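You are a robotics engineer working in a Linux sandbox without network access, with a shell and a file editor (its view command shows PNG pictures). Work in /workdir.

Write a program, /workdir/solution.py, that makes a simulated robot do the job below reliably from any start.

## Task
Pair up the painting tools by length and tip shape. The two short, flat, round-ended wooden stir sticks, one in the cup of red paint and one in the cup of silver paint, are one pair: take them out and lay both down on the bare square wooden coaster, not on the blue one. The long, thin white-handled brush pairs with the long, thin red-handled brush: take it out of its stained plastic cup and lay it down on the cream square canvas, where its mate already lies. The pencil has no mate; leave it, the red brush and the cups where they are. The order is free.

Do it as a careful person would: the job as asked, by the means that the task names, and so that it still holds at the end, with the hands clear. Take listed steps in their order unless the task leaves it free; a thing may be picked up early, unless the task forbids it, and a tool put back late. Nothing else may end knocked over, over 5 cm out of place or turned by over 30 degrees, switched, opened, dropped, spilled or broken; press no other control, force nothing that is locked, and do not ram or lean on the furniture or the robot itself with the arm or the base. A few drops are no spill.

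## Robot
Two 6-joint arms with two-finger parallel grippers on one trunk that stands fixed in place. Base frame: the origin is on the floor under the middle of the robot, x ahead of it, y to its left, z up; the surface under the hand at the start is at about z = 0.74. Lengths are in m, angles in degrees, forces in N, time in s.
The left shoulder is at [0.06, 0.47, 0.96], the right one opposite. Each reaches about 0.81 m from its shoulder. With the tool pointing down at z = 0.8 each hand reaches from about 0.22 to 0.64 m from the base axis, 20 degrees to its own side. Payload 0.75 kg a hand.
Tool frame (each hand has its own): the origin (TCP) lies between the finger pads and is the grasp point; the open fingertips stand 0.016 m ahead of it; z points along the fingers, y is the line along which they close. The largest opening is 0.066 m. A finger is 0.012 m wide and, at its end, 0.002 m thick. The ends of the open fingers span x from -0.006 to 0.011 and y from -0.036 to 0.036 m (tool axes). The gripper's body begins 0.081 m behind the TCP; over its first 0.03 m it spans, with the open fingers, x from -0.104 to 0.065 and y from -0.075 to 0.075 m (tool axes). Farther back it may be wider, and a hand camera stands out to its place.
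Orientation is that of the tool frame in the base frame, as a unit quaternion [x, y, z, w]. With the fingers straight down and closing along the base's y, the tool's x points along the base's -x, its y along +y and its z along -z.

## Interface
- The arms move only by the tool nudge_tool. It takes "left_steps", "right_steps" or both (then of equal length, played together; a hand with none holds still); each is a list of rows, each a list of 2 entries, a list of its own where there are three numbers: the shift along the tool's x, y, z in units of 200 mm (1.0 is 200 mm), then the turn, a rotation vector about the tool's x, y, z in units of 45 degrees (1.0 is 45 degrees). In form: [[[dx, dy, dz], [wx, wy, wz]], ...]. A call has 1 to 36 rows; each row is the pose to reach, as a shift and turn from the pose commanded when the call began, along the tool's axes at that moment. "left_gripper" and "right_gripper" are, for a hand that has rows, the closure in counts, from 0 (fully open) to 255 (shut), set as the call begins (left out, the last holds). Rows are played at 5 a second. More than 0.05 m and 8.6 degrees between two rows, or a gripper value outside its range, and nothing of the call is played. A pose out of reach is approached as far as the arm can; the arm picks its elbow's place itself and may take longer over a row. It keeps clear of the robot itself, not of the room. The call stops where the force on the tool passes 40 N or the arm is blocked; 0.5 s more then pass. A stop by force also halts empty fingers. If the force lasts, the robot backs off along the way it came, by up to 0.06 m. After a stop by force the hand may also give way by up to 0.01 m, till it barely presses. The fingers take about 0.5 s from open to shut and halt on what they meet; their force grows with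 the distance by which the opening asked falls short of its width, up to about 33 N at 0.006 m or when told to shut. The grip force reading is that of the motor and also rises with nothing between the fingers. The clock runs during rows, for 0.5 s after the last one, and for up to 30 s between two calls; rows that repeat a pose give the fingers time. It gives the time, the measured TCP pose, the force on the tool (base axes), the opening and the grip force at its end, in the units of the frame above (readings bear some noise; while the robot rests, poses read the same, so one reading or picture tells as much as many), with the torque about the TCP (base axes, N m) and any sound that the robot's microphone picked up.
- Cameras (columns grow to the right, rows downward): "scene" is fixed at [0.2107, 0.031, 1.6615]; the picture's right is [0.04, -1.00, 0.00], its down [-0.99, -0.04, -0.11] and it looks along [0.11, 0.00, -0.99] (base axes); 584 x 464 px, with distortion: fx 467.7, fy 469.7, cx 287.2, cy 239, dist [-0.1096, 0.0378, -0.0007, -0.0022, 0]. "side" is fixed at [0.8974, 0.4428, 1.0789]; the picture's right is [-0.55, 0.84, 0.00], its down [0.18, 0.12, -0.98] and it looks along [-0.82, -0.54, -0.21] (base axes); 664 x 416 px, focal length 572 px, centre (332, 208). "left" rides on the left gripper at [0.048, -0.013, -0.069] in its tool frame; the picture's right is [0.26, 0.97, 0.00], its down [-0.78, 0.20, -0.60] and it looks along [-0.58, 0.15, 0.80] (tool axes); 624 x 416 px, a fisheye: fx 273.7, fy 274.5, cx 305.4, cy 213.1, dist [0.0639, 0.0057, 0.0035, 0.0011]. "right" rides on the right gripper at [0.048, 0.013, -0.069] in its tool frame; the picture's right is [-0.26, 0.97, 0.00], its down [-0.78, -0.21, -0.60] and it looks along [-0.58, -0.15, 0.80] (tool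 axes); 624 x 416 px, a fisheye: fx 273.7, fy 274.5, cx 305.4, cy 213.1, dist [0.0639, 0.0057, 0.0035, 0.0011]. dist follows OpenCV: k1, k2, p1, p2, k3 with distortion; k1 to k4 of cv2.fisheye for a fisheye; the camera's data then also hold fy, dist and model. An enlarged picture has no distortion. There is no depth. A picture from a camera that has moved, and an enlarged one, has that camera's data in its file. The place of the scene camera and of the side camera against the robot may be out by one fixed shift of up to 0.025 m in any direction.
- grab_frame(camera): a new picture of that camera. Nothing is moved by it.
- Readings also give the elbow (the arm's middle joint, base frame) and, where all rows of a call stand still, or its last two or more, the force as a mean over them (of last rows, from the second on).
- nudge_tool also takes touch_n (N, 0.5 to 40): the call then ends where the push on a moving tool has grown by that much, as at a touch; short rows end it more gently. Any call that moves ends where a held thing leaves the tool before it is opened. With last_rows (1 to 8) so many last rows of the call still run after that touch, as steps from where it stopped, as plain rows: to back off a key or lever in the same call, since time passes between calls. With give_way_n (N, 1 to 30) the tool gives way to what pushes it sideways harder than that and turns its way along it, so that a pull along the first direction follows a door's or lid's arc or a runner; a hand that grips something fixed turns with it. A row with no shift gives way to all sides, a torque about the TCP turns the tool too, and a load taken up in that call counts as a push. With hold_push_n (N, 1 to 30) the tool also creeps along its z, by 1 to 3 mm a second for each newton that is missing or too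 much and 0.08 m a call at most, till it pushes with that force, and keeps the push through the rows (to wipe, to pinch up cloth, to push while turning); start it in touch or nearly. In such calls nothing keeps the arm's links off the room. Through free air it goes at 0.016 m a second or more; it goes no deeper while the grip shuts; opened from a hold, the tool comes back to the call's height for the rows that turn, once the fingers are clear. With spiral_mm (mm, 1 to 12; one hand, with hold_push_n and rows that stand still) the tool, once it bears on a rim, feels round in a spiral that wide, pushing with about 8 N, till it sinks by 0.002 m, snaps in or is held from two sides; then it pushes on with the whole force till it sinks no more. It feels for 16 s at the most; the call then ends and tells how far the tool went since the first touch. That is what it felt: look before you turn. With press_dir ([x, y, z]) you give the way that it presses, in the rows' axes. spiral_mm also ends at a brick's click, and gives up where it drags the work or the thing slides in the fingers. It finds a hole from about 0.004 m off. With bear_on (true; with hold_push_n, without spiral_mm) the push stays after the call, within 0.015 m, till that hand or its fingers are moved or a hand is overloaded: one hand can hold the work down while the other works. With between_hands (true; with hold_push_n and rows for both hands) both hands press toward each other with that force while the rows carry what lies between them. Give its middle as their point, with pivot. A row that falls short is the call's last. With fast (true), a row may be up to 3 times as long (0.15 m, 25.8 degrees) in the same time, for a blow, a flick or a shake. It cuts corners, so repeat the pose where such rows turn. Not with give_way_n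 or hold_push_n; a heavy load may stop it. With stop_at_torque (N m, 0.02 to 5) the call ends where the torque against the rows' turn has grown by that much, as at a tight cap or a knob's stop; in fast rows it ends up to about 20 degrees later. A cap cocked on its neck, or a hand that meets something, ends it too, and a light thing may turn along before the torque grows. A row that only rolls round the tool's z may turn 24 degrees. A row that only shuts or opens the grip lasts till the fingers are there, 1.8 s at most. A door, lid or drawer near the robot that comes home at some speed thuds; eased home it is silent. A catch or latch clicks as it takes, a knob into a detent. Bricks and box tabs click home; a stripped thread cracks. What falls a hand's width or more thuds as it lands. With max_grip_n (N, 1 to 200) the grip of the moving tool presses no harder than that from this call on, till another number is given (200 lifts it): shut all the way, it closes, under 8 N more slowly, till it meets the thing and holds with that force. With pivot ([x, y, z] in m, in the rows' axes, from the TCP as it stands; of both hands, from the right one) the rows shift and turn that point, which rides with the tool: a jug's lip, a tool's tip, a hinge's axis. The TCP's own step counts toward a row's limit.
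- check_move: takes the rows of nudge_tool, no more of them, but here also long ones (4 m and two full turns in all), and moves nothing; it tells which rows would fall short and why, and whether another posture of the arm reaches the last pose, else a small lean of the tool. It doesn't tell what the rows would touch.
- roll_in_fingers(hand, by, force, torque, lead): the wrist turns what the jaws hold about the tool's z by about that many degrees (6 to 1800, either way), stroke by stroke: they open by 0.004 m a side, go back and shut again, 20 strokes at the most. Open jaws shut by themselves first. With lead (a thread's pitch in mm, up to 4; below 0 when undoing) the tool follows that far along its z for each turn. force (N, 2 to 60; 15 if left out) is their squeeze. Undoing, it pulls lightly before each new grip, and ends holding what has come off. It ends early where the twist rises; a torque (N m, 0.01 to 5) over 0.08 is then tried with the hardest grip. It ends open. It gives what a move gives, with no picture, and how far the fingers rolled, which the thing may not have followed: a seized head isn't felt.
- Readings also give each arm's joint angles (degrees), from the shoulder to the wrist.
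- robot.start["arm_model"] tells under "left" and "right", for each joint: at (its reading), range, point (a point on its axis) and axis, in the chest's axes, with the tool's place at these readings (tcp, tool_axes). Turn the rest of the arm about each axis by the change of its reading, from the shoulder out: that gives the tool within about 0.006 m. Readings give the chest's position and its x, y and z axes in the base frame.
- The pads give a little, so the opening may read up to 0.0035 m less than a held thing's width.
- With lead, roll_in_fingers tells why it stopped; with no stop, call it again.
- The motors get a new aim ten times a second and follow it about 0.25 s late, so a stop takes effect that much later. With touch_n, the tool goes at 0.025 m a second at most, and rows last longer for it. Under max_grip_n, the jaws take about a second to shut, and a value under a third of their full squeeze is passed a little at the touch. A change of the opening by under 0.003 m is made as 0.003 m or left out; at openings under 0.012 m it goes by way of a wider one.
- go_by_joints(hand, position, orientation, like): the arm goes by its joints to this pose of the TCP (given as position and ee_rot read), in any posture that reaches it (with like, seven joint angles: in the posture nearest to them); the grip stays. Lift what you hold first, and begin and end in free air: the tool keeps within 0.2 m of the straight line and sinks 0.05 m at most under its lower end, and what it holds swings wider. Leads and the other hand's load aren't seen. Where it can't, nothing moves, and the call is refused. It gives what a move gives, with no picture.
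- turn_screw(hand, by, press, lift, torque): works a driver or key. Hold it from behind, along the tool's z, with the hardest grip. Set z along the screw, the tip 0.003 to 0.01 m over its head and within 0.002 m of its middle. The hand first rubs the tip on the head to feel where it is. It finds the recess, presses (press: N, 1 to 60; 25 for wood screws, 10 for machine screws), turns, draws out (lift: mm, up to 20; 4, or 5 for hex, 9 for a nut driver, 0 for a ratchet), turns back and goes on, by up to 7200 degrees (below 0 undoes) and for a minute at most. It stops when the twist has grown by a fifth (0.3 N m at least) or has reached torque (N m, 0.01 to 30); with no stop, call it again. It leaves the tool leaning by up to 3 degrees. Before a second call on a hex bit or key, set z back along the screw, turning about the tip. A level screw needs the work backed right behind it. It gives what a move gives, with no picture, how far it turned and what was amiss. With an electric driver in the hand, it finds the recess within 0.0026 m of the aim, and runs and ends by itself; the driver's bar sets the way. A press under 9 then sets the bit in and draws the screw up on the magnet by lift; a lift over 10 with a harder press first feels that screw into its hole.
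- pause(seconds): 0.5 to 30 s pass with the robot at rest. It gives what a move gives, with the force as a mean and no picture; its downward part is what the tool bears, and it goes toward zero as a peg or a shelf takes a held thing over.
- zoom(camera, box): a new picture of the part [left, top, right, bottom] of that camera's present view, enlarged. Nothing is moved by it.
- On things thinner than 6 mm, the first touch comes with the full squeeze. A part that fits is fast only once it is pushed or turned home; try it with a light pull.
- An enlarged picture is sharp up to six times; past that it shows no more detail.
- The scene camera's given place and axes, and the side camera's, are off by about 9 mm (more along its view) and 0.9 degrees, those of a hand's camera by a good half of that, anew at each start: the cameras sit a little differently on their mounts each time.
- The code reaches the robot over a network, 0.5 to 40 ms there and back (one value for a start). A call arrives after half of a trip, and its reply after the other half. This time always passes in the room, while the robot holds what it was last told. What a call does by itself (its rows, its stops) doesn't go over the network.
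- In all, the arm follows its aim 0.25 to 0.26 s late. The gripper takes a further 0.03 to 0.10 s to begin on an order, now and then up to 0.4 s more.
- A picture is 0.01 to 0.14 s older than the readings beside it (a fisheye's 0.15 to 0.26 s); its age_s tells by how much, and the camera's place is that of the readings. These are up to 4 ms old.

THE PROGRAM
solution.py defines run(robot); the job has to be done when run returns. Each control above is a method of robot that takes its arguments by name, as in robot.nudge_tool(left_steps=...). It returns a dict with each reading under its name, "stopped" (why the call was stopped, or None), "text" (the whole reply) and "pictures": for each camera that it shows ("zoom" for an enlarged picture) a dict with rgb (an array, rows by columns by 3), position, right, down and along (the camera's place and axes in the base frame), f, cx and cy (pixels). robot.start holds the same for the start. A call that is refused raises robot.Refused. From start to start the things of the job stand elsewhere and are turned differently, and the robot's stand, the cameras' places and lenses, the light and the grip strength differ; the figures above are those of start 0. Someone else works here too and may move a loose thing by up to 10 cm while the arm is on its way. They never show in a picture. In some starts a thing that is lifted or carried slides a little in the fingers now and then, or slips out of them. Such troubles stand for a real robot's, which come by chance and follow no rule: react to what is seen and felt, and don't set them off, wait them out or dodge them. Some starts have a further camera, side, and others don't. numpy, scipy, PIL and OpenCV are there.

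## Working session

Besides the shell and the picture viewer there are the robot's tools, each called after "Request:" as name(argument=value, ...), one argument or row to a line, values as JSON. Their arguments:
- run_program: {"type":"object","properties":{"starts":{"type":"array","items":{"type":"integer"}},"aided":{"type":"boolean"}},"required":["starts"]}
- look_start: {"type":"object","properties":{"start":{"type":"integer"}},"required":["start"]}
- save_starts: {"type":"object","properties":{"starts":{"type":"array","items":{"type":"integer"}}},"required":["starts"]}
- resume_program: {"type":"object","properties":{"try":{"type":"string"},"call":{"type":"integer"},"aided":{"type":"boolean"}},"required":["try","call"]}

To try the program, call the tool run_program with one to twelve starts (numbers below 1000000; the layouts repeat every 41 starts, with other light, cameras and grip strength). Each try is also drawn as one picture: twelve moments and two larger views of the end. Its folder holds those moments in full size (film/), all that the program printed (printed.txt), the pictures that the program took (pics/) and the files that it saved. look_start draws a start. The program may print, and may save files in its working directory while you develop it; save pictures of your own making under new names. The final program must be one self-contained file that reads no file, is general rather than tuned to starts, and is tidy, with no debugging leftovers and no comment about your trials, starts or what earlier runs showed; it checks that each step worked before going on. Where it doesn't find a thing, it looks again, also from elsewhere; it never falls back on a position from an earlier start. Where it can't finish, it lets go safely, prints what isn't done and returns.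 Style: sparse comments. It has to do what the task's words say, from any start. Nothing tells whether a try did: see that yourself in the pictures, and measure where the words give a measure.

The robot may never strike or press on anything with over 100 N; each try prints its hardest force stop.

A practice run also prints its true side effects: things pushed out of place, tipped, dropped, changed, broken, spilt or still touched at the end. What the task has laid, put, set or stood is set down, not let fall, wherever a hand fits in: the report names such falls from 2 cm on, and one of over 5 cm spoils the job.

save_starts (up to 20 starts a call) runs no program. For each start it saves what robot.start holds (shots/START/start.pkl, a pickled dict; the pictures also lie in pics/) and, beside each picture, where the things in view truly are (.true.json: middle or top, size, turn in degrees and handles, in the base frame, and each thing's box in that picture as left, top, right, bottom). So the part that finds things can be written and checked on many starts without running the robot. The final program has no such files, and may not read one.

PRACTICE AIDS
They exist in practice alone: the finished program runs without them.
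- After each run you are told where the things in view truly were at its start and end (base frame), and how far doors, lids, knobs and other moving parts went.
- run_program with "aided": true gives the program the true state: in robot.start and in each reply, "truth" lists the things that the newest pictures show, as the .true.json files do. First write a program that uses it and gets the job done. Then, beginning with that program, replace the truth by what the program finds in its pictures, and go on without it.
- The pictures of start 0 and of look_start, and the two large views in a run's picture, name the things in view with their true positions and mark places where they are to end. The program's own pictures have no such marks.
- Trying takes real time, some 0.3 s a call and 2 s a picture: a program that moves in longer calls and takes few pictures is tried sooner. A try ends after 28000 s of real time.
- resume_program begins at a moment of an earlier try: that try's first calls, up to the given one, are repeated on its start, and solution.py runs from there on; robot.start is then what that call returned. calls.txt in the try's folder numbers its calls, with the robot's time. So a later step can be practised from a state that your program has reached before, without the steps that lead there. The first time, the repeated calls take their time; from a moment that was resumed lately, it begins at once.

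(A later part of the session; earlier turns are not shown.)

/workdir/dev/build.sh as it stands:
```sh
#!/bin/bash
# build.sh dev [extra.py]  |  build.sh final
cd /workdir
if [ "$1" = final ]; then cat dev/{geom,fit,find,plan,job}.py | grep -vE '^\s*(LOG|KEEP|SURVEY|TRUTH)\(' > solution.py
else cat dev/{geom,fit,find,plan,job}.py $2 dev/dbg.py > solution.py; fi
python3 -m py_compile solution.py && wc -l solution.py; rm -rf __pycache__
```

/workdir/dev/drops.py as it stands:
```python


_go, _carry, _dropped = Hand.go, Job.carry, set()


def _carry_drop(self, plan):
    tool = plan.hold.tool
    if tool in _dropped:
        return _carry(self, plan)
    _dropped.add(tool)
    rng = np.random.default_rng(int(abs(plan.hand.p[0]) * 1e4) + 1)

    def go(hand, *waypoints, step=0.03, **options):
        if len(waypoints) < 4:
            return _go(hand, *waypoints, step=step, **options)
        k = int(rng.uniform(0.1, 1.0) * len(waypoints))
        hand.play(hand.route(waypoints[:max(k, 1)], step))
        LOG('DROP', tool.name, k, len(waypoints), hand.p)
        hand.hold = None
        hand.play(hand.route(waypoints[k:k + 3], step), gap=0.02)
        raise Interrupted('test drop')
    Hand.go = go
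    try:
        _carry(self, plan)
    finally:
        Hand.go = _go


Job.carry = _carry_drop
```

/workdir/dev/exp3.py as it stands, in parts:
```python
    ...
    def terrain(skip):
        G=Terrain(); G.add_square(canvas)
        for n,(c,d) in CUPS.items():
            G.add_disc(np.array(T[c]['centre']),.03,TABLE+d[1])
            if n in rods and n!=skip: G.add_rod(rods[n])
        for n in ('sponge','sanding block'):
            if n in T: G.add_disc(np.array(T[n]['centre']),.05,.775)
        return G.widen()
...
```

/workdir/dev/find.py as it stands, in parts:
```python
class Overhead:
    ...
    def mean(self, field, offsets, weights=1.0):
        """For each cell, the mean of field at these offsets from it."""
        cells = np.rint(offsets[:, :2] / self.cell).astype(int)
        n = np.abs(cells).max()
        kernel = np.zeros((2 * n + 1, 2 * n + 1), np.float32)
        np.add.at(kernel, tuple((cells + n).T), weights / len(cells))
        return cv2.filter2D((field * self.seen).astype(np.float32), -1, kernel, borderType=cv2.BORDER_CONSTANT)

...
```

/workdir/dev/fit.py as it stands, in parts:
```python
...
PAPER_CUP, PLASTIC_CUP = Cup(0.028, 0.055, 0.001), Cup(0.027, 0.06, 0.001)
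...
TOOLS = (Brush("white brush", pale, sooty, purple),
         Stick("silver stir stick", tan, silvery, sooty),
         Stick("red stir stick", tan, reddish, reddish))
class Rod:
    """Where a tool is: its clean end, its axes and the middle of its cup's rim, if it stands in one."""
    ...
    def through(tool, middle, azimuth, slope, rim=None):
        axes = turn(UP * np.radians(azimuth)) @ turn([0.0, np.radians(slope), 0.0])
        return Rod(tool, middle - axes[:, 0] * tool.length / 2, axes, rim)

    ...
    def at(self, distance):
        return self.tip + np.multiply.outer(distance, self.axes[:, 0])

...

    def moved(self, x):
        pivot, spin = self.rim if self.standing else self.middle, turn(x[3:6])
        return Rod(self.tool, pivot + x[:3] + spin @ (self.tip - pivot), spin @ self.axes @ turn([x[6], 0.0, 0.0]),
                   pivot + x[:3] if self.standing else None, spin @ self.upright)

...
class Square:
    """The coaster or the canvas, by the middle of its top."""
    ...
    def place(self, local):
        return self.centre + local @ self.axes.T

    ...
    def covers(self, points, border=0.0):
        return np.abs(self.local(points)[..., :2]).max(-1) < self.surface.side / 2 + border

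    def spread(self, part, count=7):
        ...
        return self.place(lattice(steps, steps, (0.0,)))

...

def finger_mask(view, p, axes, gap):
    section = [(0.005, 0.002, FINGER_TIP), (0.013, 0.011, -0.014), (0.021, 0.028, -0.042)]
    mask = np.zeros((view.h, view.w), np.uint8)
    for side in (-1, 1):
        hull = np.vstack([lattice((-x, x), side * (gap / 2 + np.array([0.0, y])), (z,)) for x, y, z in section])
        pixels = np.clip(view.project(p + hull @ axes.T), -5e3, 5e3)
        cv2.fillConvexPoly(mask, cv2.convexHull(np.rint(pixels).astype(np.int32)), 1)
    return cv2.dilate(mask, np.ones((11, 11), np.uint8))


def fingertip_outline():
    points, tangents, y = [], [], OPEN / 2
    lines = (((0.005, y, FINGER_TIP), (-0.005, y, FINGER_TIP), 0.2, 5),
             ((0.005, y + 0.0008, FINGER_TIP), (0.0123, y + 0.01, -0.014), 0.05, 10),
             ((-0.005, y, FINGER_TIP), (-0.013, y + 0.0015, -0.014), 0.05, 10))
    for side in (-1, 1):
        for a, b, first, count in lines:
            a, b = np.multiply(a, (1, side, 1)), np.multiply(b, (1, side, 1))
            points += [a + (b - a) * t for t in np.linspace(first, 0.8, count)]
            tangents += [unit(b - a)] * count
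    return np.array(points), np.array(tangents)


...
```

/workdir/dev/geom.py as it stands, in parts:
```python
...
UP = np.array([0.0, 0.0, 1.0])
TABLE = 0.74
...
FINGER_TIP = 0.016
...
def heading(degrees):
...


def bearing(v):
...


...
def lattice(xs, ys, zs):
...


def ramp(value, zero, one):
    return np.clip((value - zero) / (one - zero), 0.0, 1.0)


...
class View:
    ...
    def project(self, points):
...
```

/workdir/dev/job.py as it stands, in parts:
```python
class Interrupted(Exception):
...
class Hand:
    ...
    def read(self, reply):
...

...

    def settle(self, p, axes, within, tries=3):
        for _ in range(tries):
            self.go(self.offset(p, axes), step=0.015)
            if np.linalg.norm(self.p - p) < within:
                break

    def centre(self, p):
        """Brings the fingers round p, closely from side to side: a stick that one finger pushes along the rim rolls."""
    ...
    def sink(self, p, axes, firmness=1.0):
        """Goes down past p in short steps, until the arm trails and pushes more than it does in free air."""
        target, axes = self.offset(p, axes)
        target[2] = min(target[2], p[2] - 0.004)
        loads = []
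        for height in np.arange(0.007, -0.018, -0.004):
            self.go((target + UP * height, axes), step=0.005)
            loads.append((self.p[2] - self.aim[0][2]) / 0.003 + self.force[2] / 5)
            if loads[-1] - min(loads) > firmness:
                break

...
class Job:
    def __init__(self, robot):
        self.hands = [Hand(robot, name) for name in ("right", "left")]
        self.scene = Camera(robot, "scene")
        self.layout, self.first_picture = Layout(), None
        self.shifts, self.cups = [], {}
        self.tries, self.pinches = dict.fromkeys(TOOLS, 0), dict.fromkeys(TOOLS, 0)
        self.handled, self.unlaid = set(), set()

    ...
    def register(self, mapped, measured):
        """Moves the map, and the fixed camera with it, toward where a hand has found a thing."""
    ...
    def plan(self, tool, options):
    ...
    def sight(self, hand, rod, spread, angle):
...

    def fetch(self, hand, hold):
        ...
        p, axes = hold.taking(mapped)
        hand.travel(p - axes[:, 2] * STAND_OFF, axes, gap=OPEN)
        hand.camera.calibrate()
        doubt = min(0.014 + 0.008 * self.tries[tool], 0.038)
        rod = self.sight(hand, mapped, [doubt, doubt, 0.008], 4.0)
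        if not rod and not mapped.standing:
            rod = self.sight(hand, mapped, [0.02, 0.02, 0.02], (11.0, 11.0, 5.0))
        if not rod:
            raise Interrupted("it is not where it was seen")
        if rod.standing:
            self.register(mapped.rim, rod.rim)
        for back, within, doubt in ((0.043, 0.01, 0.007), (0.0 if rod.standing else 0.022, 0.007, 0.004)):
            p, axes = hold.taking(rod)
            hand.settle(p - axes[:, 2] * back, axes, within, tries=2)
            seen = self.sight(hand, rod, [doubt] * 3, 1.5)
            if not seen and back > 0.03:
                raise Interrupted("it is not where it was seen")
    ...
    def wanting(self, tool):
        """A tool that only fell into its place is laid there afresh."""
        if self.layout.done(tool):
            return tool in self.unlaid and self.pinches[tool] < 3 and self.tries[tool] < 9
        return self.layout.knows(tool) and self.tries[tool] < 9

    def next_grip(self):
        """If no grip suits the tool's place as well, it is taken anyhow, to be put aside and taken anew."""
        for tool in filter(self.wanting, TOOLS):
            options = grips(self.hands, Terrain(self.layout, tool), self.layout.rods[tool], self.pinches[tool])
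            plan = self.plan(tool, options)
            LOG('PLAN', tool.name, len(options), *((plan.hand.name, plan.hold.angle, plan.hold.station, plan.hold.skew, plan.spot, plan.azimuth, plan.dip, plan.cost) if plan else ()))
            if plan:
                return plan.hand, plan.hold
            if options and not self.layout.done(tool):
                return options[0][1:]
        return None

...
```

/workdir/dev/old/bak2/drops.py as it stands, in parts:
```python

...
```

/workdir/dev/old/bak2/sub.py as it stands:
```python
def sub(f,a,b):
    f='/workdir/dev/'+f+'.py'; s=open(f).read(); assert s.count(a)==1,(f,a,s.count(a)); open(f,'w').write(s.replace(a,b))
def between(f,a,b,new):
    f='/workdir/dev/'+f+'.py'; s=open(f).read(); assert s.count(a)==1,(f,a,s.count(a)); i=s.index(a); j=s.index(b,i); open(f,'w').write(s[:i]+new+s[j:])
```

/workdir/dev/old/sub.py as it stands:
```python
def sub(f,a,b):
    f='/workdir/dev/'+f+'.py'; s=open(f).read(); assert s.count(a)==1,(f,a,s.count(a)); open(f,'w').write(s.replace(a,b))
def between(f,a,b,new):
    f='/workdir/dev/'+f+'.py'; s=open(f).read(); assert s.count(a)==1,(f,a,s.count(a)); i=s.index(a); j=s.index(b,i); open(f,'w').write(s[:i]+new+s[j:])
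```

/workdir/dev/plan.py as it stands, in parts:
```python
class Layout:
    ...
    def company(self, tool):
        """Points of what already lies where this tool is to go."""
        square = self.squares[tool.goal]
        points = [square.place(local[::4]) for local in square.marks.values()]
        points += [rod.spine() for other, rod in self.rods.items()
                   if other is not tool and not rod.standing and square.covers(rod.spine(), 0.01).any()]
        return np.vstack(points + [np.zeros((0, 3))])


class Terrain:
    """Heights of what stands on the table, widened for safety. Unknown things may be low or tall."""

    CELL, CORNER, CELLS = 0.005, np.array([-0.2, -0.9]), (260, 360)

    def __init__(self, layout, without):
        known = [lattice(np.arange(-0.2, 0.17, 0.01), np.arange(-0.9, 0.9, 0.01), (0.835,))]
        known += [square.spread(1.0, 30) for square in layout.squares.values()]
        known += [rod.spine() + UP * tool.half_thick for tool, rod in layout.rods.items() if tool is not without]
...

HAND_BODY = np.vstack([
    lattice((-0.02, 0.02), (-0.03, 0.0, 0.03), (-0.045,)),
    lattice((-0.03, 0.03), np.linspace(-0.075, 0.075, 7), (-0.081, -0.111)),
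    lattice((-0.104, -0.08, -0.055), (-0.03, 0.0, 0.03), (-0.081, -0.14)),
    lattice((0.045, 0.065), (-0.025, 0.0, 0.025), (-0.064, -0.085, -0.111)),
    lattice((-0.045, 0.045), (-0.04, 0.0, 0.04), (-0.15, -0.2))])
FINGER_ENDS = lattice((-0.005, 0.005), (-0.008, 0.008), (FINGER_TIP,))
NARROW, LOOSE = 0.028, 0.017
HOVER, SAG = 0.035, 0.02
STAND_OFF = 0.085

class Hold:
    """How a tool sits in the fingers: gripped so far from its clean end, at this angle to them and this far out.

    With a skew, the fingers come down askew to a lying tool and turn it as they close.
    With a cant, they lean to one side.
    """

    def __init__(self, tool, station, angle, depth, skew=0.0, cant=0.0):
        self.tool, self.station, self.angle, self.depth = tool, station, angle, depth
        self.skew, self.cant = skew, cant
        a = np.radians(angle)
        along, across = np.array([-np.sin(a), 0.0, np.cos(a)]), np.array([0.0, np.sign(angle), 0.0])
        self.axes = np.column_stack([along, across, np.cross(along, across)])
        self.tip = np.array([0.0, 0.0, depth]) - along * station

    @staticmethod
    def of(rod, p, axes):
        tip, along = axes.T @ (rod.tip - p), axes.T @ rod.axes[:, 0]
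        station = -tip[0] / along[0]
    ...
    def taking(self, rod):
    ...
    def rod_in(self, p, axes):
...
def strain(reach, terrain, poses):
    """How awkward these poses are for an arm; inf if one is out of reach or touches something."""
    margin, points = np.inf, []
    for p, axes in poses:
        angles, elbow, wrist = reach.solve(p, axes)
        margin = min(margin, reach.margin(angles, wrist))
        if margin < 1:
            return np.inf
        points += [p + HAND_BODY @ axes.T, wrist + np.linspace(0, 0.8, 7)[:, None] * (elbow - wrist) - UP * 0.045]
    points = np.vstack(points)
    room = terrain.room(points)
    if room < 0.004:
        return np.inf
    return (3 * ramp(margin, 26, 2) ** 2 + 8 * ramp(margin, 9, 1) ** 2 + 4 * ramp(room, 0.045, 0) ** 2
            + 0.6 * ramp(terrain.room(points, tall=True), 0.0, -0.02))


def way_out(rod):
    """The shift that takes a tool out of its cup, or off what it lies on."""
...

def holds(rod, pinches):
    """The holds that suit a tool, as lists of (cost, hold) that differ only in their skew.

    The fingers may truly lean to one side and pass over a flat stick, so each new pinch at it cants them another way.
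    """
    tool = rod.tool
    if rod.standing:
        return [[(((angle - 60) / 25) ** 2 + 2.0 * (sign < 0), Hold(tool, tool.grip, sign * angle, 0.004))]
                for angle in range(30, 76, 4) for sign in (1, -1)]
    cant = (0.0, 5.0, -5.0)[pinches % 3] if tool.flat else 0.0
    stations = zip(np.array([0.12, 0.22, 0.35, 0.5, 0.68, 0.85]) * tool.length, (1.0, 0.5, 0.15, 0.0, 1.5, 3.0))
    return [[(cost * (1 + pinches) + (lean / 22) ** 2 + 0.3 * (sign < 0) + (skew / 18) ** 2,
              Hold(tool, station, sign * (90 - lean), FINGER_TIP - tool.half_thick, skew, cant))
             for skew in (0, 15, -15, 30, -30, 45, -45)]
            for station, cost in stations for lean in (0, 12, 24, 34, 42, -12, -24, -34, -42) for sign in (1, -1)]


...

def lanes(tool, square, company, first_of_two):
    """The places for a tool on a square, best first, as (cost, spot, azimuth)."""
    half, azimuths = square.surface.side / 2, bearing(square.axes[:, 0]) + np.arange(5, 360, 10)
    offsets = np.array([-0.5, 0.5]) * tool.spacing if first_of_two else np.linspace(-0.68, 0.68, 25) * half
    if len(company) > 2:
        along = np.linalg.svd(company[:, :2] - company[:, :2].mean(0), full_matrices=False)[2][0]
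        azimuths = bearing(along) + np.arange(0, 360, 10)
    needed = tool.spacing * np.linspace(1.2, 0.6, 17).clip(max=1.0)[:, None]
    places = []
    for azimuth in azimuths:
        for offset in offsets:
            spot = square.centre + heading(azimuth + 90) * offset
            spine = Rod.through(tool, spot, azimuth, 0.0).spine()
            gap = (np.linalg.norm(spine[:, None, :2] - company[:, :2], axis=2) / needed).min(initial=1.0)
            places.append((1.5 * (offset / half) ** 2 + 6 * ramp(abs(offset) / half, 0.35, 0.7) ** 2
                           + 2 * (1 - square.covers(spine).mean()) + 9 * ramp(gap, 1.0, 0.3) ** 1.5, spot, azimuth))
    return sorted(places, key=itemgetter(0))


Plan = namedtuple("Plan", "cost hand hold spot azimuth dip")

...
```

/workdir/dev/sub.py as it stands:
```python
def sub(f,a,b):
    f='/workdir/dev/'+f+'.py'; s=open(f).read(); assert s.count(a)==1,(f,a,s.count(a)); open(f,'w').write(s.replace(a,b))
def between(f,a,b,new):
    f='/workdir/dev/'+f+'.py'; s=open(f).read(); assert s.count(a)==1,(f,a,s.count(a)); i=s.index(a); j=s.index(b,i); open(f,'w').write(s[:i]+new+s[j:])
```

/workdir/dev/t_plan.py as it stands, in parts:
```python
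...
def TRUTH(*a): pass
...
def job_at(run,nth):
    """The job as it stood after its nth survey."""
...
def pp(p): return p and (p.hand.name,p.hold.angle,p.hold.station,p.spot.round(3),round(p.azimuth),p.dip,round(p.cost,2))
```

View /workdir/dev/m1.png

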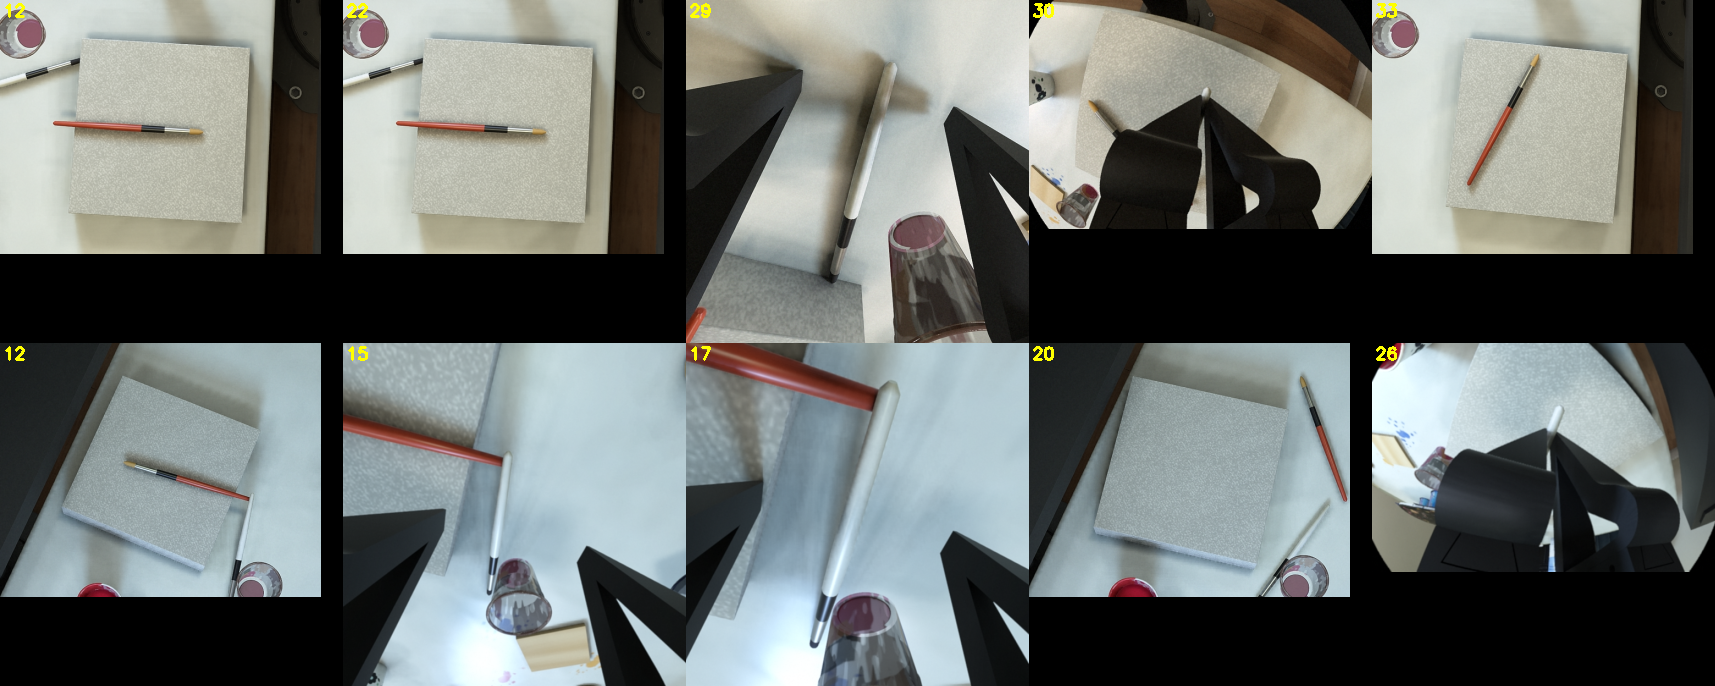

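```bash
cd /workdir/dev && python3 - <<'E'
exec(open('/workdir/dev/sub.py').read())
# finger shape shared by mask and planner
between('fit','def finger_mask(','def fingertip_outline','''FINGER_SECTIONS = [(0.005, 0.002, FINGER_TIP), (0.009, 0.0065, 0.001), (0.013, 0.011, -0.014), (0.017, 0.02, -0.028),
                   (0.021, 0.028, -0.042)]


def finger_hulls(gap):
    return np.array([np.vstack([lattice((-x, 0.0, x), side * (gap / 2 + np.array([0.0, y])), (z,))
                                for x, y, z in FINGER_SECTIONS]) for side in (-1, 1)])


def finger_mask(view, p, axes, gap):
    mask = np.zeros((view.h, view.w), np.uint8)
    for hull in finger_hulls(gap):
        pixels = np.clip(view.project(p + hull @ axes.T), -5e3, 5e3)
        cv2.fillConvexPoly(mask, cv2.convexHull(np.rint(pixels).astype(np.int32)), 1)
    return cv2.dilate(mask, np.ones((11, 11), np.uint8))


''')
sub('fit','''    def moved(self, x):
        return Square(self.surface''','''    def load(self):
        """Points along the marked brush, which runs on past its marks at both ends."""
        local = np.vstack([*self.marks.values(), np.zeros((0, 3))])[::4]
        if len(local) > 2:
            local = np.vstack([local + main_axis(local) * d for d in (-0.05, 0.0, 0.05)])
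        return self.place(local)

    def moved(self, x):
        return Square(self.surface''')
sub('geom','''def ramp(value''','''def main_axis(points):
    return np.linalg.svd((points - points.mean(0)) * [1, 1, 0], full_matrices=False)[2][0]


def ramp(value''')
between('plan','''        points = [square.place(local[::4])''','''class Terrain''','''        return np.vstack([square.load()] + [
            rod.spine() for other, rod in self.rods.items()
            if other is not tool and not rod.standing and square.covers(rod.spine(), 0.01).any()])


''')
between('plan','class Terrain:','HAND_BODY =','''class Relief:
    """The heights of points as a grid, widened by so many cells level and so many more sloping."""

    CELL, CORNER, CELLS = 0.005, np.array([-0.2, -0.9]), (260, 360)

    def __init__(self, points, level, sloping):
        self.grid = np.full(self.CELLS, TABLE, np.float32)
        np.maximum.at(self.grid, self.cells(points), points[:, 2])
        for k in range(level + sloping):
            kernel = cv2.getStructuringElement(cv2.MORPH_RECT if k % 2 else cv2.MORPH_CROSS, (3, 3))
            self.grid = np.maximum(self.grid, cv2.dilate(self.grid, kernel) - (0.0 if k < level else 0.015))

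    def cells(self, points):
        cells = np.rint((points[:, :2] - self.CORNER) / self.CELL).astype(int)
        return tuple(np.clip(cells, 0, np.array(self.CELLS) - 1).T)

    def room(self, points):
        return float((points[:, 2] - self.grid[self.cells(points)]).min())


class Terrain:
    """What stands on the table: closely, and widened for safety with unknown things taken as low or as tall."""

    def __init__(self, layout, without):
        known = [lattice(np.arange(-0.2, 0.17, 0.01), np.arange(-0.9, 0.9, 0.01), (0.835,))]
        known += [points for square in layout.squares.values() for points in (square.spread(1.0, 45), square.load() + UP * 0.004)]
        known += [rod.spine() + UP * tool.half_thick for tool, rod in layout.rods.items() if tool is not without]
        known += [np.r_[cup[:2], TABLE + PLASTIC_CUP.height] + heading(np.arange(0, 360, 10)) * radius
                  for cup in layout.cups for radius in (0.008, 0.018, 0.028)]
        unknown = layout.bulky
        for square in layout.squares.values():
            unknown = unknown[~square.covers(unknown, 0.012)]
        for cup in layout.cups:
            unknown = unknown[np.linalg.norm(unknown[:, :2] - cup[:2], axis=1) > 0.05]
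        low, tall = (np.vstack(known + [unknown * [1, 1, 0] + UP * (TABLE + height)]) for height in (0.036, 0.1))
        self.close, self.low, self.tall = Relief(low, 1, 0), Relief(low, 3, 4), Relief(tall, 3, 4)


''')
sub('plan','NARROW, LOOSE = 0.028, 0.017\n','NARROW, LOOSE = 0.028, 0.017\nFINGERS = {gap: finger_hulls(gap).reshape(-1, 3) for gap in (NARROW, LOOSE)}\n')
sub('plan','''    With a cant, they lean to one side.
    """

    def __init__(self, tool, station, angle, depth, skew=0.0, cant=0.0):
        self.tool, self.station, self.angle, self.depth = tool, station, angle, depth
        self.skew, self.cant = skew, cant
''','''    With a cant, they lean to one side. They come down with this gap.
    """

    def __init__(self, tool, station, angle, depth, skew=0.0, cant=0.0, gap=NARROW):
        self.tool, self.station, self.angle, self.depth = tool, station, angle, depth
        self.skew, self.cant, self.gap = skew, cant, gap
''')
sub('plan','    room = terrain.room(points)\n','    room = terrain.low.room(points)\n')
sub('plan','terrain.room(points, tall=True)','terrain.tall.room(points)')
between('plan','def holds(rod','def lanes(','''def holds(rod, tried):
    """The holds that suit a tool, as lists of (cost, hold) that differ only in how the fingers come down.

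    Holds like those that were tried on it as it lay cost more. The fingers may truly lean to one side
    and pass over a flat stick, so each new try at it cants them another way.
    """
    tool = rod.tool
    if rod.standing:
        return [[(((angle - 60) / 25) ** 2 + 2.0 * (sign < 0), Hold(tool, tool.grip, sign * angle, 0.004))]
                for angle in range(30, 76, 4) for sign in (1, -1)]
    if tool.flat:
        cant = (0.0, 4.0, -4.0)[len(tried) % 3]
        ways = [((skew / 10) ** 2, (skew, cant, NARROW)) for skew in (0, 12, -12)] + [(1.5, (0, cant, LOOSE))]
    else:
        ways = [((skew / 18) ** 2, (skew, 0, NARROW)) for skew in (0, 15, -15, 30, -30, 45, -45)]
        ways += [(1.0 + (cant / 16) ** 2, (0, cant, LOOSE)) for cant in (0, 13, -13, 25, -25)]
    stations = zip(np.array([0.12, 0.22, 0.35, 0.5, 0.68, 0.85]) * tool.length, (1.5, 0.6, 0.15, 0.0, 1.5, 3.0))
    return [[(cost + extra + (lean / 22) ** 2 + 0.3 * (sign < 0)
              + sum(cost + (hold.station == station) * (1 + (hold.angle == sign * (90 - lean))) for hold in tried),
              Hold(tool, station, sign * (90 - lean), FINGER_TIP - tool.half_thick, *way)) for extra, way in ways]
            for station, cost in stations for lean in (0, 12, 24, 34, 42, -12, -24, -34, -42) for sign in (1, -1)]


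def effort(hand, terrain, rod, hold):
    p, axes = hold.taking(rod)
    cost = strain(hand.reach, terrain, [(p, axes), (p - axes[:, 2] * STAND_OFF, axes), (p + way_out(rod), axes)])
    if rod.standing or np.isinf(cost):
        return cost
    fingers = np.vstack([p + FINGERS[hold.gap] @ axes.T - axes[:, 2] * back for back in (0.0, 0.015)])
    swept = min(terrain.low.room(hold.rod_in(p, axes).spine()) - terrain.low.room(rod.spine()), 0.0)
    return (cost + 14 * ramp(terrain.close.room(fingers), -0.006, -0.02) + 4 * ramp(terrain.low.room(fingers), 0.0, -0.035)
            + 4 * ramp(swept, 0.0, -0.02))


def grips(hands, terrain, rod, tried=()):
    """The ways to take a tool, easiest first, as (cost, hand, hold)."""
    options = [min(((cost + effort(hand, terrain, rod, hold), hand, hold) for cost, hold in alike), key=itemgetter(0))
               for alike in holds(rod, tried) for hand in hands]
    return sorted((option for option in options if np.isfinite(option[0])), key=itemgetter(0))[:50]


''')
between('plan','''    if len(company) > 2:
        along =''','''Plan = namedtuple''','''    if len(company) > 2:
        azimuths = bearing(main_axis(company)) + np.arange(0, 360, 10)
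    needed = tool.spacing * np.linspace(1.2, 0.6, 17).clip(max=1.0)[:, None]
    places = []
    for azimuth in azimuths:
        askew = 0.6 * np.sin(np.radians(azimuth - azimuths[0])) ** 2 * (len(company) > 2)
        for offset in offsets:
            spot = square.centre + heading(azimuth + 90) * offset
            spine = Rod.through(tool, spot, azimuth, 0.0).spine()
            gap = (np.linalg.norm(spine[:, None, :2] - company[:, :2], axis=2) / needed).min(initial=1.0)
            places.append((askew + 1.5 * (offset / half) ** 2 + 6 * ramp(abs(offset) / half, 0.35, 0.7) ** 2
                           + 2 * (1 - square.covers(spine).mean()) + 9 * ramp(gap, 1.0, 0.3) ** 1.5, spot, azimuth))
    return sorted(places, key=itemgetter(0))


''')
# job
sub('job','''            if np.linalg.norm(self.p - p) < within:
                break
''','''            if np.linalg.norm(self.p - p) < within or self.held_up():
                break
''')
sub('job','''    def settle(self''','''    def held_up(self):
        return self.p[2] - self.aim[0][2] > 0.016

    def settle(self''')
sub('job','if loads[-1] - min(loads) > firmness:','if loads[-1] - min(loads) > firmness or self.held_up():')
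sub('job','''        self.tries, self.pinches = dict.fromkeys(TOOLS, 0), dict.fromkeys(TOOLS, 0)
''','''        self.tries, self.pinches = dict.fromkeys(TOOLS, 0), {tool: [] for tool in TOOLS}
''')
between('job','''        if rod.standing:
            self.register(mapped.rim''','''        TRUTH('open\'''','''        if rod.standing:
            self.register(mapped.rim, rod.rim)
        else:
            self.pinches[tool].append(hold)
        p, axes = hold.taking(rod)
        hand.settle(p - axes[:, 2] * (0.043 if rod.standing else 0.06), axes, 0.01)
        rod = self.sight(hand, rod, [0.007] * 3, 1.5)
        if not rod:
            raise Interrupted("it is not where it was seen")
        if not rod.standing:
            hand.fingers(hold.gap + 0.0003 * abs(hold.skew))
        p, axes = hold.taking(rod)
        hand.settle(p - axes[:, 2] * (0.0 if rod.standing else 0.018), axes, 0.007)
        if hand.held_up():
            raise Interrupted("something is in the fingers' way")
        rod = self.sight(hand, rod, [0.004] * 3, 1.5) or rod
        p = rod.at(hold.station) - axes[:, 2] * hold.depth
        if rod.standing:
            hand.centre(p)
        else:
            hand.sink(p, axes, 1.3)
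''')
sub('job','''    def settle(self, p, axes, within, tries=3):
        for _ in range(tries):''','''    def settle(self, p, axes, within):
        for _ in range(2):''')
sub('job','hand.settle(p + UP * 0.02, axes, 0.005, tries=2)','hand.settle(p + UP * 0.02, axes, 0.005)')
sub('job','''        lowest = [q[2] + 0.02 - min(terrain.room(np.vstack([hold.rod_in(q, a).spine(), q + FINGER_ENDS @ a.T])),
                                    terrain.room(q + HAND_BODY @ a.T, tall=True)) for q, a in poses]
''','''        droop = UP * 0.1 * np.abs(np.linspace(0, hold.tool.length, 17) - hold.station)[:, None]
        lowest = [q[2] + 0.02 - min(terrain.low.room(np.vstack([hold.rod_in(q, a).spine() - droop, q + FINGER_ENDS @ a.T])),
                                    terrain.tall.room(q + HAND_BODY @ a.T)) for q, a in poses]
''')
sub('job','self.pinches[tool] < 3','len(self.pinches[tool]) < 3')
sub('job',"plan.hold.skew, plan.spot","f'{plan.hold.skew}/{plan.hold.cant}/{plan.hold.gap}', plan.spot")
E
cd .. && dev/build.sh dev dev/drops.py && cat dev/t_plan.py | head -40
```

```text
1680 solution.py
exec(open('dev/t_lib.py').read())
import re
def SURVEY(*a): pass
def TRUTH(*a): pass
for f in ('plan','job'): exec(compile(open(f'dev/{f}.py').read(),f'dev/{f}.py','exec'))
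nums=lambda l:[float(x) for x in re.findall(r'-?\d+\.?\d*(?:e-?\d+)?',l)]
class R0:
    class Refused(Exception): pass
    start=pickle.load(open('shots/0/start.pkl','rb'))
def job_at(run,nth):
    """The job as it stood after its nth survey."""
    L=pickle.load(open(f'runs/{run}/log.pkl','rb')); lines=open(f'runs/{run}/log.txt').read().split('\n')
    job=Job(R0); n=-1; shift=np.zeros(3); pic=None; seen=[]; cups={}
    for l in lines:
        if l.startswith('SEEN wooden'):
            n+=1
            if n>nth: break
            sh,pc,seen=shift,pic,[]
        if l.startswith('register'): shift=np.array(nums(l)[3:6])/1e3
        if l.startswith('  pic') and 'grab_frame' in l and 'scene' in l: pic=int(l.split()[1])
        if l.startswith('SEEN'): seen.append(l)
    v=View(L[pc]['pic']); v.origin=v.origin+sh; frame=Edges(v); lay=job.layout
    lay.busy,lay.bulky=find_clutter(frame); lay.cups=[p for val,p,_ in find_cups(frame) if val>0.45]
    for l in seen:
        x=nums(l); c=np.array(x[:3])
        for s in (COASTER,CANVAS):
            if s.name in l: lay.squares[s]=Square(s,c,turn(UP*np.radians(x[3])))
        for t in TOOLS:
            if t.name in l:
                if l.split(']')[1].split()[1]=='True':
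                    lay.rods[t]=Rod.leaning(t,c+heading(x[3])*t.middle[0],x[3]); lay.cups.append(lay.rods[t].rim)
                else: lay.rods[t]=Rod.through(t,c,x[3],0)
    job.frame=frame
    return job
def terrain_pic(T):
    g=np.dstack([(T.low-TABLE)*2500,(T.tall-TABLE)*2500,(T.low-TABLE)*2500])[60:200,90:270][::-1,::-1]
    return cv2.resize(g,None,fx=4,fy=4,interpolation=cv2.INTER_NEAREST)
def pp(p): return p and (p.hand.name,p.hold.angle,p.hold.station,p.spot.round(3),round(p.azimuth),p.dip,round(p.cost,2))
```

```bash
cd /workdir/dev && python3 - <<'E'
exec(open('/workdir/dev/sub.py').read())
between('plan','''    fingers = np.vstack([p + FINGERS''','''def grips(''','''    fingers = np.vstack([p + FINGERS[hold.gap] @ axes.T - axes[:, 2] * back for back in (0.0, 0.015)])
    fingers[:, 2] += rod.at(hold.station)[2] - rod.tool.half_thick - fingers[:, 2].min()
    swept = min(terrain.low.room(hold.rod_in(p, axes).spine()) - terrain.low.room(rod.spine()), 0.0)
    return (cost + 14 * np.sqrt(ramp(terrain.close.room(fingers), -0.001, -0.02))
            + 4 * ramp(terrain.low.room(fingers), 0.0, -0.035) + 4 * ramp(swept, 0.0, -0.02))


''')
E
cd .. && cat > /tmp/t.py <<'E'
exec(open('dev/t_plan.py').read())
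import time
for run,n,ti in (('020_start21',1,0),('020_start21',5,0),('020_start7',1,0),('020_start7',3,0),('020_start27',1,0),('020_start2',1,0),('020_start2',6,1),('020_start2',7,1),('020_start27',5,1),('020_start13',3,1)):
    job=job_at(run,n); tool=TOOLS[ti]
    if tool not in job.layout.rods: print(run,n,'none'); continue
    rod=job.layout.rods[tool]; t=time.time()
    o=grips(job.hands,Terrain(job.layout,tool),rod); t1=time.time()-t; p=job.plan(tool,o)
    print(run,n,rod.middle.round(3),round(bearing(rod.axes[:,0])),rod.standing,'%.1fs %.1fs'%(t1,time.time()-t))
    for c,h,k in o[:2]: print('    ',round(c,1),h.name,k.angle,round(k.station,3),k.skew,k.cant,k.gap)
    if p: print('  plan',pp(p),p.hold.skew,p.hold.cant,p.hold.gap)
E
python3 /tmp/t.py 2>&1 | tail -50
```

```text
  cups [(0.73, [0.35, 0.092], [0.0, 0.0, 1.0]), (0.72, [0.522, 0.19], [0.8, 0.1, 0.1]), (0.72, [0.37, -0.068], [0.0, 1.0, 0.0]), (0.5, [0.752, -0.335], [0.0, 0.0, 0.0]), (0.46, [0.578, 0.382], [0.0, 0.3, 0.0]), (0.34, [0.795, -0.008], [0.0, 0.0, 0.0]), (0.33, [0.62, -0.103], [0.0, 0.3, 0.0]), (0.33, [0.49, -0.018], [0.0, 0.0, 0.0]), (0.33, [0.733, -0.022], [0.0, 0.0, 0.0]), (0.33, [0.538, -0.465], [0.0, 0.0, 0.0])]
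020_start21 1 [0.476 0.221 0.744] -74 False 0.4s 0.5s
     19.4 left 90 0.035 0 0 0.028
     19.6 left 90 0.056 15 0 0.028
  plan ('left', 90, np.float64(0.0352), array([0.353, 0.295, 0.776]), 5, 0.0, np.float64(19.39)) 0 0 0.028
  cups [(0.72, [0.35, 0.092], [0.0, 0.0, 1.0]), (0.72, [0.37, -0.068], [0.0, 1.0, 0.0]), (0.69, [0.525, 0.192], [0.8, 0.1, 0.1]), (0.51, [0.752, -0.335], [0.0, 0.0, 0.0]), (0.46, [0.578, 0.382], [0.0, 0.3, 0.0]), (0.35, [0.797, -0.008], [0.0, 0.0, 0.0]), (0.34, [0.535, -0.465], [0.0, 0.0, 0.0]), (0.34, [0.62, -0.103], [0.0, 0.3, 0.0]), (0.34, [0.733, -0.025], [0.0, 0.0, 0.0]), (0.33, [0.648, -0.5], [0.0, 0.3, 0.0])]
020_start21 5 [0.492 0.219 0.744] -85 False 0.4s 0.5s
     19.4 left 90 0.035 0 0 0.028
     19.8 left 78 0.056 0 0 0.028
  plan ('left', 90, np.float64(0.0352), array([0.382, 0.286, 0.776]), 10, 0.0, np.float64(19.39)) 0 0 0.028
  cups [(0.85, [0.64, 0.518], [0.0, 0.4, 0.0]), (0.78, [0.325, -0.14], [0.0, 1.0, 0.0]), (0.76, [0.3, 0.022], [0.0, 0.0, 1.0]), (0.66, [0.473, 0.125], [0.8, 0.0, 0.1]), (0.44, [0.53, 0.315], [0.0, 0.1, 0.0]), (0.43, [0.71, -0.402], [0.0, 0.0, 0.0]), (0.36, [0.548, 0.375], [0.0, 0.0, 0.0]), (0.35, [0.618, 0.62], [0.0, 0.0, 0.8]), (0.34, [0.46, -0.368], [0.4, 0.9, 0.0]), (0.34, [0.56, -0.5], [0.0, 0.0, 0.0])]
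020_start7 1 [0.445 0.144 0.744] -78 False 0.4s 0.5s
     5.3 left 78 0.035 0 -13 0.017
     5.6 left -78 0.035 0 -13 0.017
  plan ('left', 78, np.float64(0.0352), array([0.303, 0.224, 0.776]), 45, 0.0, np.float64(5.26)) 0 -13 0.017
  cups [(0.85, [0.64, 0.518], [0.0, 0.4, 0.0]), (0.78, [0.325, -0.14], [0.0, 1.0, 0.0]), (0.77, [0.302, 0.022], [0.0, 0.0, 1.0]), (0.74, [0.478, 0.125], [0.8, 0.0, 0.1]), (0.44, [0.53, 0.315], [0.0, 0.1, 0.0]), (0.42, [0.71, -0.402], [0.0, 0.0, 0.0]), (0.36, [0.548, 0.375], [0.0, 0.0, 0.0]), (0.35, [0.618, 0.62], [0.0, 0.1, 0.8]), (0.35, [0.46, -0.368], [0.3, 0.9, 0.0]), (0.34, [0.498, -0.535], [0.0, 0.0, 0.0])]
020_start7 3 [0.381 0.185 0.744] -103 False 0.6s 0.6s
     7.0 left 78 0.035 0 -13 0.017
     7.2 left 90 0.019 0 -13 0.017
  plan ('left', 78, np.float64(0.0352), array([0.268, 0.247, 0.776]), 85, 0.0, np.float64(6.97)) 0 -13 0.017
  cups [(0.79, [0.648, 0.488], [0.0, 0.8, 0.0]), (0.77, [0.325, -0.16], [0.0, 1.0, 0.0]), (0.71, [0.305, 0.0], [0.0, 0.0, 1.0]), (0.55, [0.48, 0.1], [0.4, 0.0, 0.0]), (0.44, [0.528, 0.31], [0.0, 0.3, 0.0]), (0.39, [0.685, 0.602], [0.0, 0.0, 0.0]), (0.38, [0.618, 0.572], [0.0, 0.2, 0.7]), (0.36, [0.738, -0.112], [0.0, 0.0, 0.0]), (0.36, [0.68, -0.122], [0.0, 0.0, 0.0]), (0.34, [0.578, 0.01], [0.0, 0.0, 0.0])]
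020_start27 1 [0.446 0.141 0.744] -82 False 0.4s 0.5s
     4.8 left 90 0.035 0 -13 0.017
     4.8 left 78 0.056 0 -13 0.017
  plan ('left', 90, np.float64(0.0352), array([0.31 , 0.2  , 0.776]), 4, 0.0, np.float64(4.75)) 0 -13 0.017
  cups [(0.72, [0.37, 0.01], [0.0, 0.0, 1.0]), (0.69, [0.392, -0.148], [0.0, 1.0, 0.0]), (0.69, [0.538, 0.105], [0.4, 0.0, 0.1]), (0.54, [0.22, -0.245], [0.0, 0.0, 0.0]), (0.44, [0.745, -0.392], [0.0, 0.1, 0.0]), (0.4, [0.588, 0.3], [0.0, 0.3, 0.0]), (0.38, [0.778, -0.338], [0.0, 1.0, 0.0]), (0.37, [0.727, -0.105], [0.0, 0.0, 0.0]), (0.35, [0.512, -0.348], [0.1, 1.0, 0.0]), (0.35, [0.212, -0.295], [0.0, 0.0, 0.0])]
020_start2 1 [0.54  0.157 0.763] -161 False 0.5s 0.5s
     2.3 left 90 0.035 0 13 0.017
     2.6 left -90 0.035 0 13 0.017
  plan ('left', 90, np.float64(0.0352), array([0.372, 0.204, 0.776]), 5, 0.0, np.float64(2.29)) 0 13 0.017
  cups [(0.77, [0.375, -0.172], [0.0, 1.0, 0.0]), (0.75, [0.358, -0.012], [0.0, 0.0, 1.0]), (0.66, [0.525, 0.085], [0.4, 0.0, 0.2]), (0.53, [0.208, -0.265], [0.0, 0.0, 0.0]), (0.44, [0.733, -0.415], [0.0, 0.1, 0.0]), (0.41, [0.575, 0.28], [0.0, 0.3, 0.0]), (0.38, [0.718, -0.128], [0.0, 0.0, 0.0]), (0.36, [0.21, -0.315], [0.0, 0.0, 0.0]), (0.36, [0.765, -0.358], [0.0, 1.0, 0.0]), (0.35, [0.5, -0.368], [0.1, 1.0, 0.0])]
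020_start2 6 [ 0.483 -0.088  0.741] 20 False 0.2s 1.4s
     0.3 right 90 0.057 0 0.0 0.028
     0.3 right 90 0.04 0 0.0 0.028
  cups [(0.77, [0.375, -0.172], [0.0, 1.0, 0.0]), (0.75, [0.358, -0.012], [0.0, 0.0, 1.0]), (0.66, [0.525, 0.085], [0.4, 0.0, 0.2]), (0.53, [0.208, -0.265], [0.0, 0.0, 0.0]), (0.43, [0.733, -0.415], [0.0, 0.1, 0.0]), (0.4, [0.575, 0.28], [0.0, 0.3, 0.0]), (0.38, [0.718, -0.128], [0.0, 0.0, 0.0]), (0.37, [0.21, -0.315], [0.0, 0.0, 0.0]), (0.36, [0.765, -0.358], [0.0, 1.0, 0.0]), (0.35, [0.608, -0.008], [0.0, 0.0, 0.0])]
020_start2 7 [ 0.477 -0.092  0.741] 21 False 0.2s 1.4s
     0.0 right 90 0.057 0 0.0 0.028
     0.9 right -90 0.057 0 0.0 0.028
  cups [(0.86, [0.322, -0.167], [0.0, 1.0, 0.0]), (0.78, [0.648, 0.483], [0.0, 0.8, 0.0]), (0.71, [0.305, -0.005], [0.0, 0.0, 1.0]), (0.55, [0.478, 0.095], [0.4, 0.0, 0.0]), (0.43, [0.528, 0.305], [0.0, 0.3, 0.0]), (0.38, [0.618, 0.568], [0.0, 0.2, 0.7]), (0.36, [0.68, -0.13], [0.0, 0.0, 0.0]), (0.35, [0.738, -0.118], [0.0, 0.0, 0.0]), (0.34, [0.578, 0.002], [0.0, 0.0, 0.0]), (0.33, [0.685, 0.598], [0.0, 0.0, 0.0])]
020_start27 5 [ 0.409 -0.146  0.741] 74 False 0.2s 1.5s
     0.3 right 102 0.057 0 0.0 0.028
     0.6 right 90 0.057 0 0.0 0.028
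  plan ('right', 102, np.float64(0.057), array([ 0.573, -0.015,  0.746]), 231, 16.0, np.float64(5.08)) 0 0.0 0.028
  cups [(0.81, [0.33, -0.158], [0.0, 1.0, 0.0]), (0.78, [0.66, 0.508], [0.0, 0.6, 0.0]), (0.7, [0.31, 0.01], [0.0, 0.0, 1.0]), (0.57, [0.49, 0.113], [0.1, 0.1, 0.0]), (0.44, [0.68, -0.415], [0.0, 0.0, 0.0]), (0.41, [0.778, -0.483], [0.0, 0.2, 0.0]), (0.36, [0.662, -0.118], [0.0, 0.0, 0.0]), (0.35, [0.558, 0.328], [0.0, 0.4, 0.0]), (0.35, [0.432, -0.365], [0.2, 0.9, 0.0]), (0.35, [0.82, -0.11], [0.0, 0.0, 0.0])]
020_start13 3 [ 0.44  -0.186  0.741] 111 False 0.2s 1.7s
     1.6 right 102 0.057 0 0.0 0.028
     1.8 right -102 0.057 0 0.0 0.028
  plan ('right', 102, np.float64(0.0969), array([ 0.584, -0.067,  0.746]), 191, 8.0, np.float64(6.9)) 0 0.0 0.028
```

```bash
cd /workdir/dev && python3 - <<'E'
exec(open('/workdir/dev/sub.py').read())
sub('plan','''    def room(self, points):
        return float((points[:, 2] - self.grid[self.cells(points)]).min())
''','''    def over(self, points):
        return points[:, 2] - self.grid[self.cells(points)]

    def room(self, points):
        return float(self.over(points).min())
''')
sub('plan','''    return (cost + 14 * np.sqrt(ramp(terrain.close.room(fingers), -0.001, -0.02))
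            + 4 * ramp(terrain.low.room(fingers), 0.0, -0.035) + 4 * ramp(swept, 0.0, -0.02))
''','''    return (cost + 40 * np.sqrt(ramp(terrain.close.over(fingers), -0.001, -0.012).mean())
            + 10 * ramp(terrain.low.over(fingers), 0.0, -0.02).mean() + 4 * ramp(swept, 0.0, -0.02))
''')
E
cd .. && python3 /tmp/t.py 2>&1 | grep -v cups | head -24; dev/build.sh dev dev/drops.py
```

```text
020_start21 1 [0.476 0.221 0.744] -74 False 0.6s 0.7s
     13.3 left 66 0.08 0 -13 0.017
     13.6 left -66 0.08 0 -13 0.017
  plan ('left', 66, np.float64(0.08), array([0.353, 0.295, 0.776]), 25, 0.0, np.float64(13.29)) 0 -13 0.017
020_start21 5 [0.492 0.219 0.744] -85 False 0.5s 0.6s
     19.2 left 124 0.136 -30 0 0.028
     19.5 left -124 0.136 -30 0 0.028
  plan ('left', 124, np.float64(0.136), array([0.382, 0.286, 0.776]), 60, 0.0, np.float64(19.21)) -30 0 0.028
020_start7 1 [0.445 0.144 0.744] -78 False 0.4s 0.5s
     3.8 left 78 0.035 0 -13 0.017
     4.2 left -78 0.035 0 -13 0.017
  plan ('left', 78, np.float64(0.0352), array([0.303, 0.224, 0.776]), 45, 0.0, np.float64(3.77)) 0 -13 0.017
020_start7 3 [0.381 0.185 0.744] -103 False 0.6s 0.6s
     4.6 left 90 0.019 0 -13 0.017
     4.7 left 78 0.035 0 -13 0.017
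  plan ('left', 90, np.float64(0.0192), array([0.268, 0.247, 0.776]), 85, 0.0, np.float64(4.55)) 0 -13 0.017
020_start27 1 [0.446 0.141 0.744] -82 False 0.5s 0.6s
     3.1 left 78 0.056 0 -13 0.017
     3.3 left 90 0.035 0 -13 0.017
  plan ('left', 78, np.float64(0.055999999999999994), array([0.31 , 0.2  , 0.776]), 4, 0.0, np.float64(3.05)) 0 -13 0.017
020_start2 1 [0.54  0.157 0.763] -161 False 0.5s 0.6s
     2.3 left 90 0.035 0 13 0.017
     2.6 left -90 0.035 0 13 0.017
  plan ('left', 90, np.float64(0.0352), array([0.372, 0.204, 0.776]), 5, 0.0, np.float64(2.29)) 0 13 0.017
1684 solution.py
```

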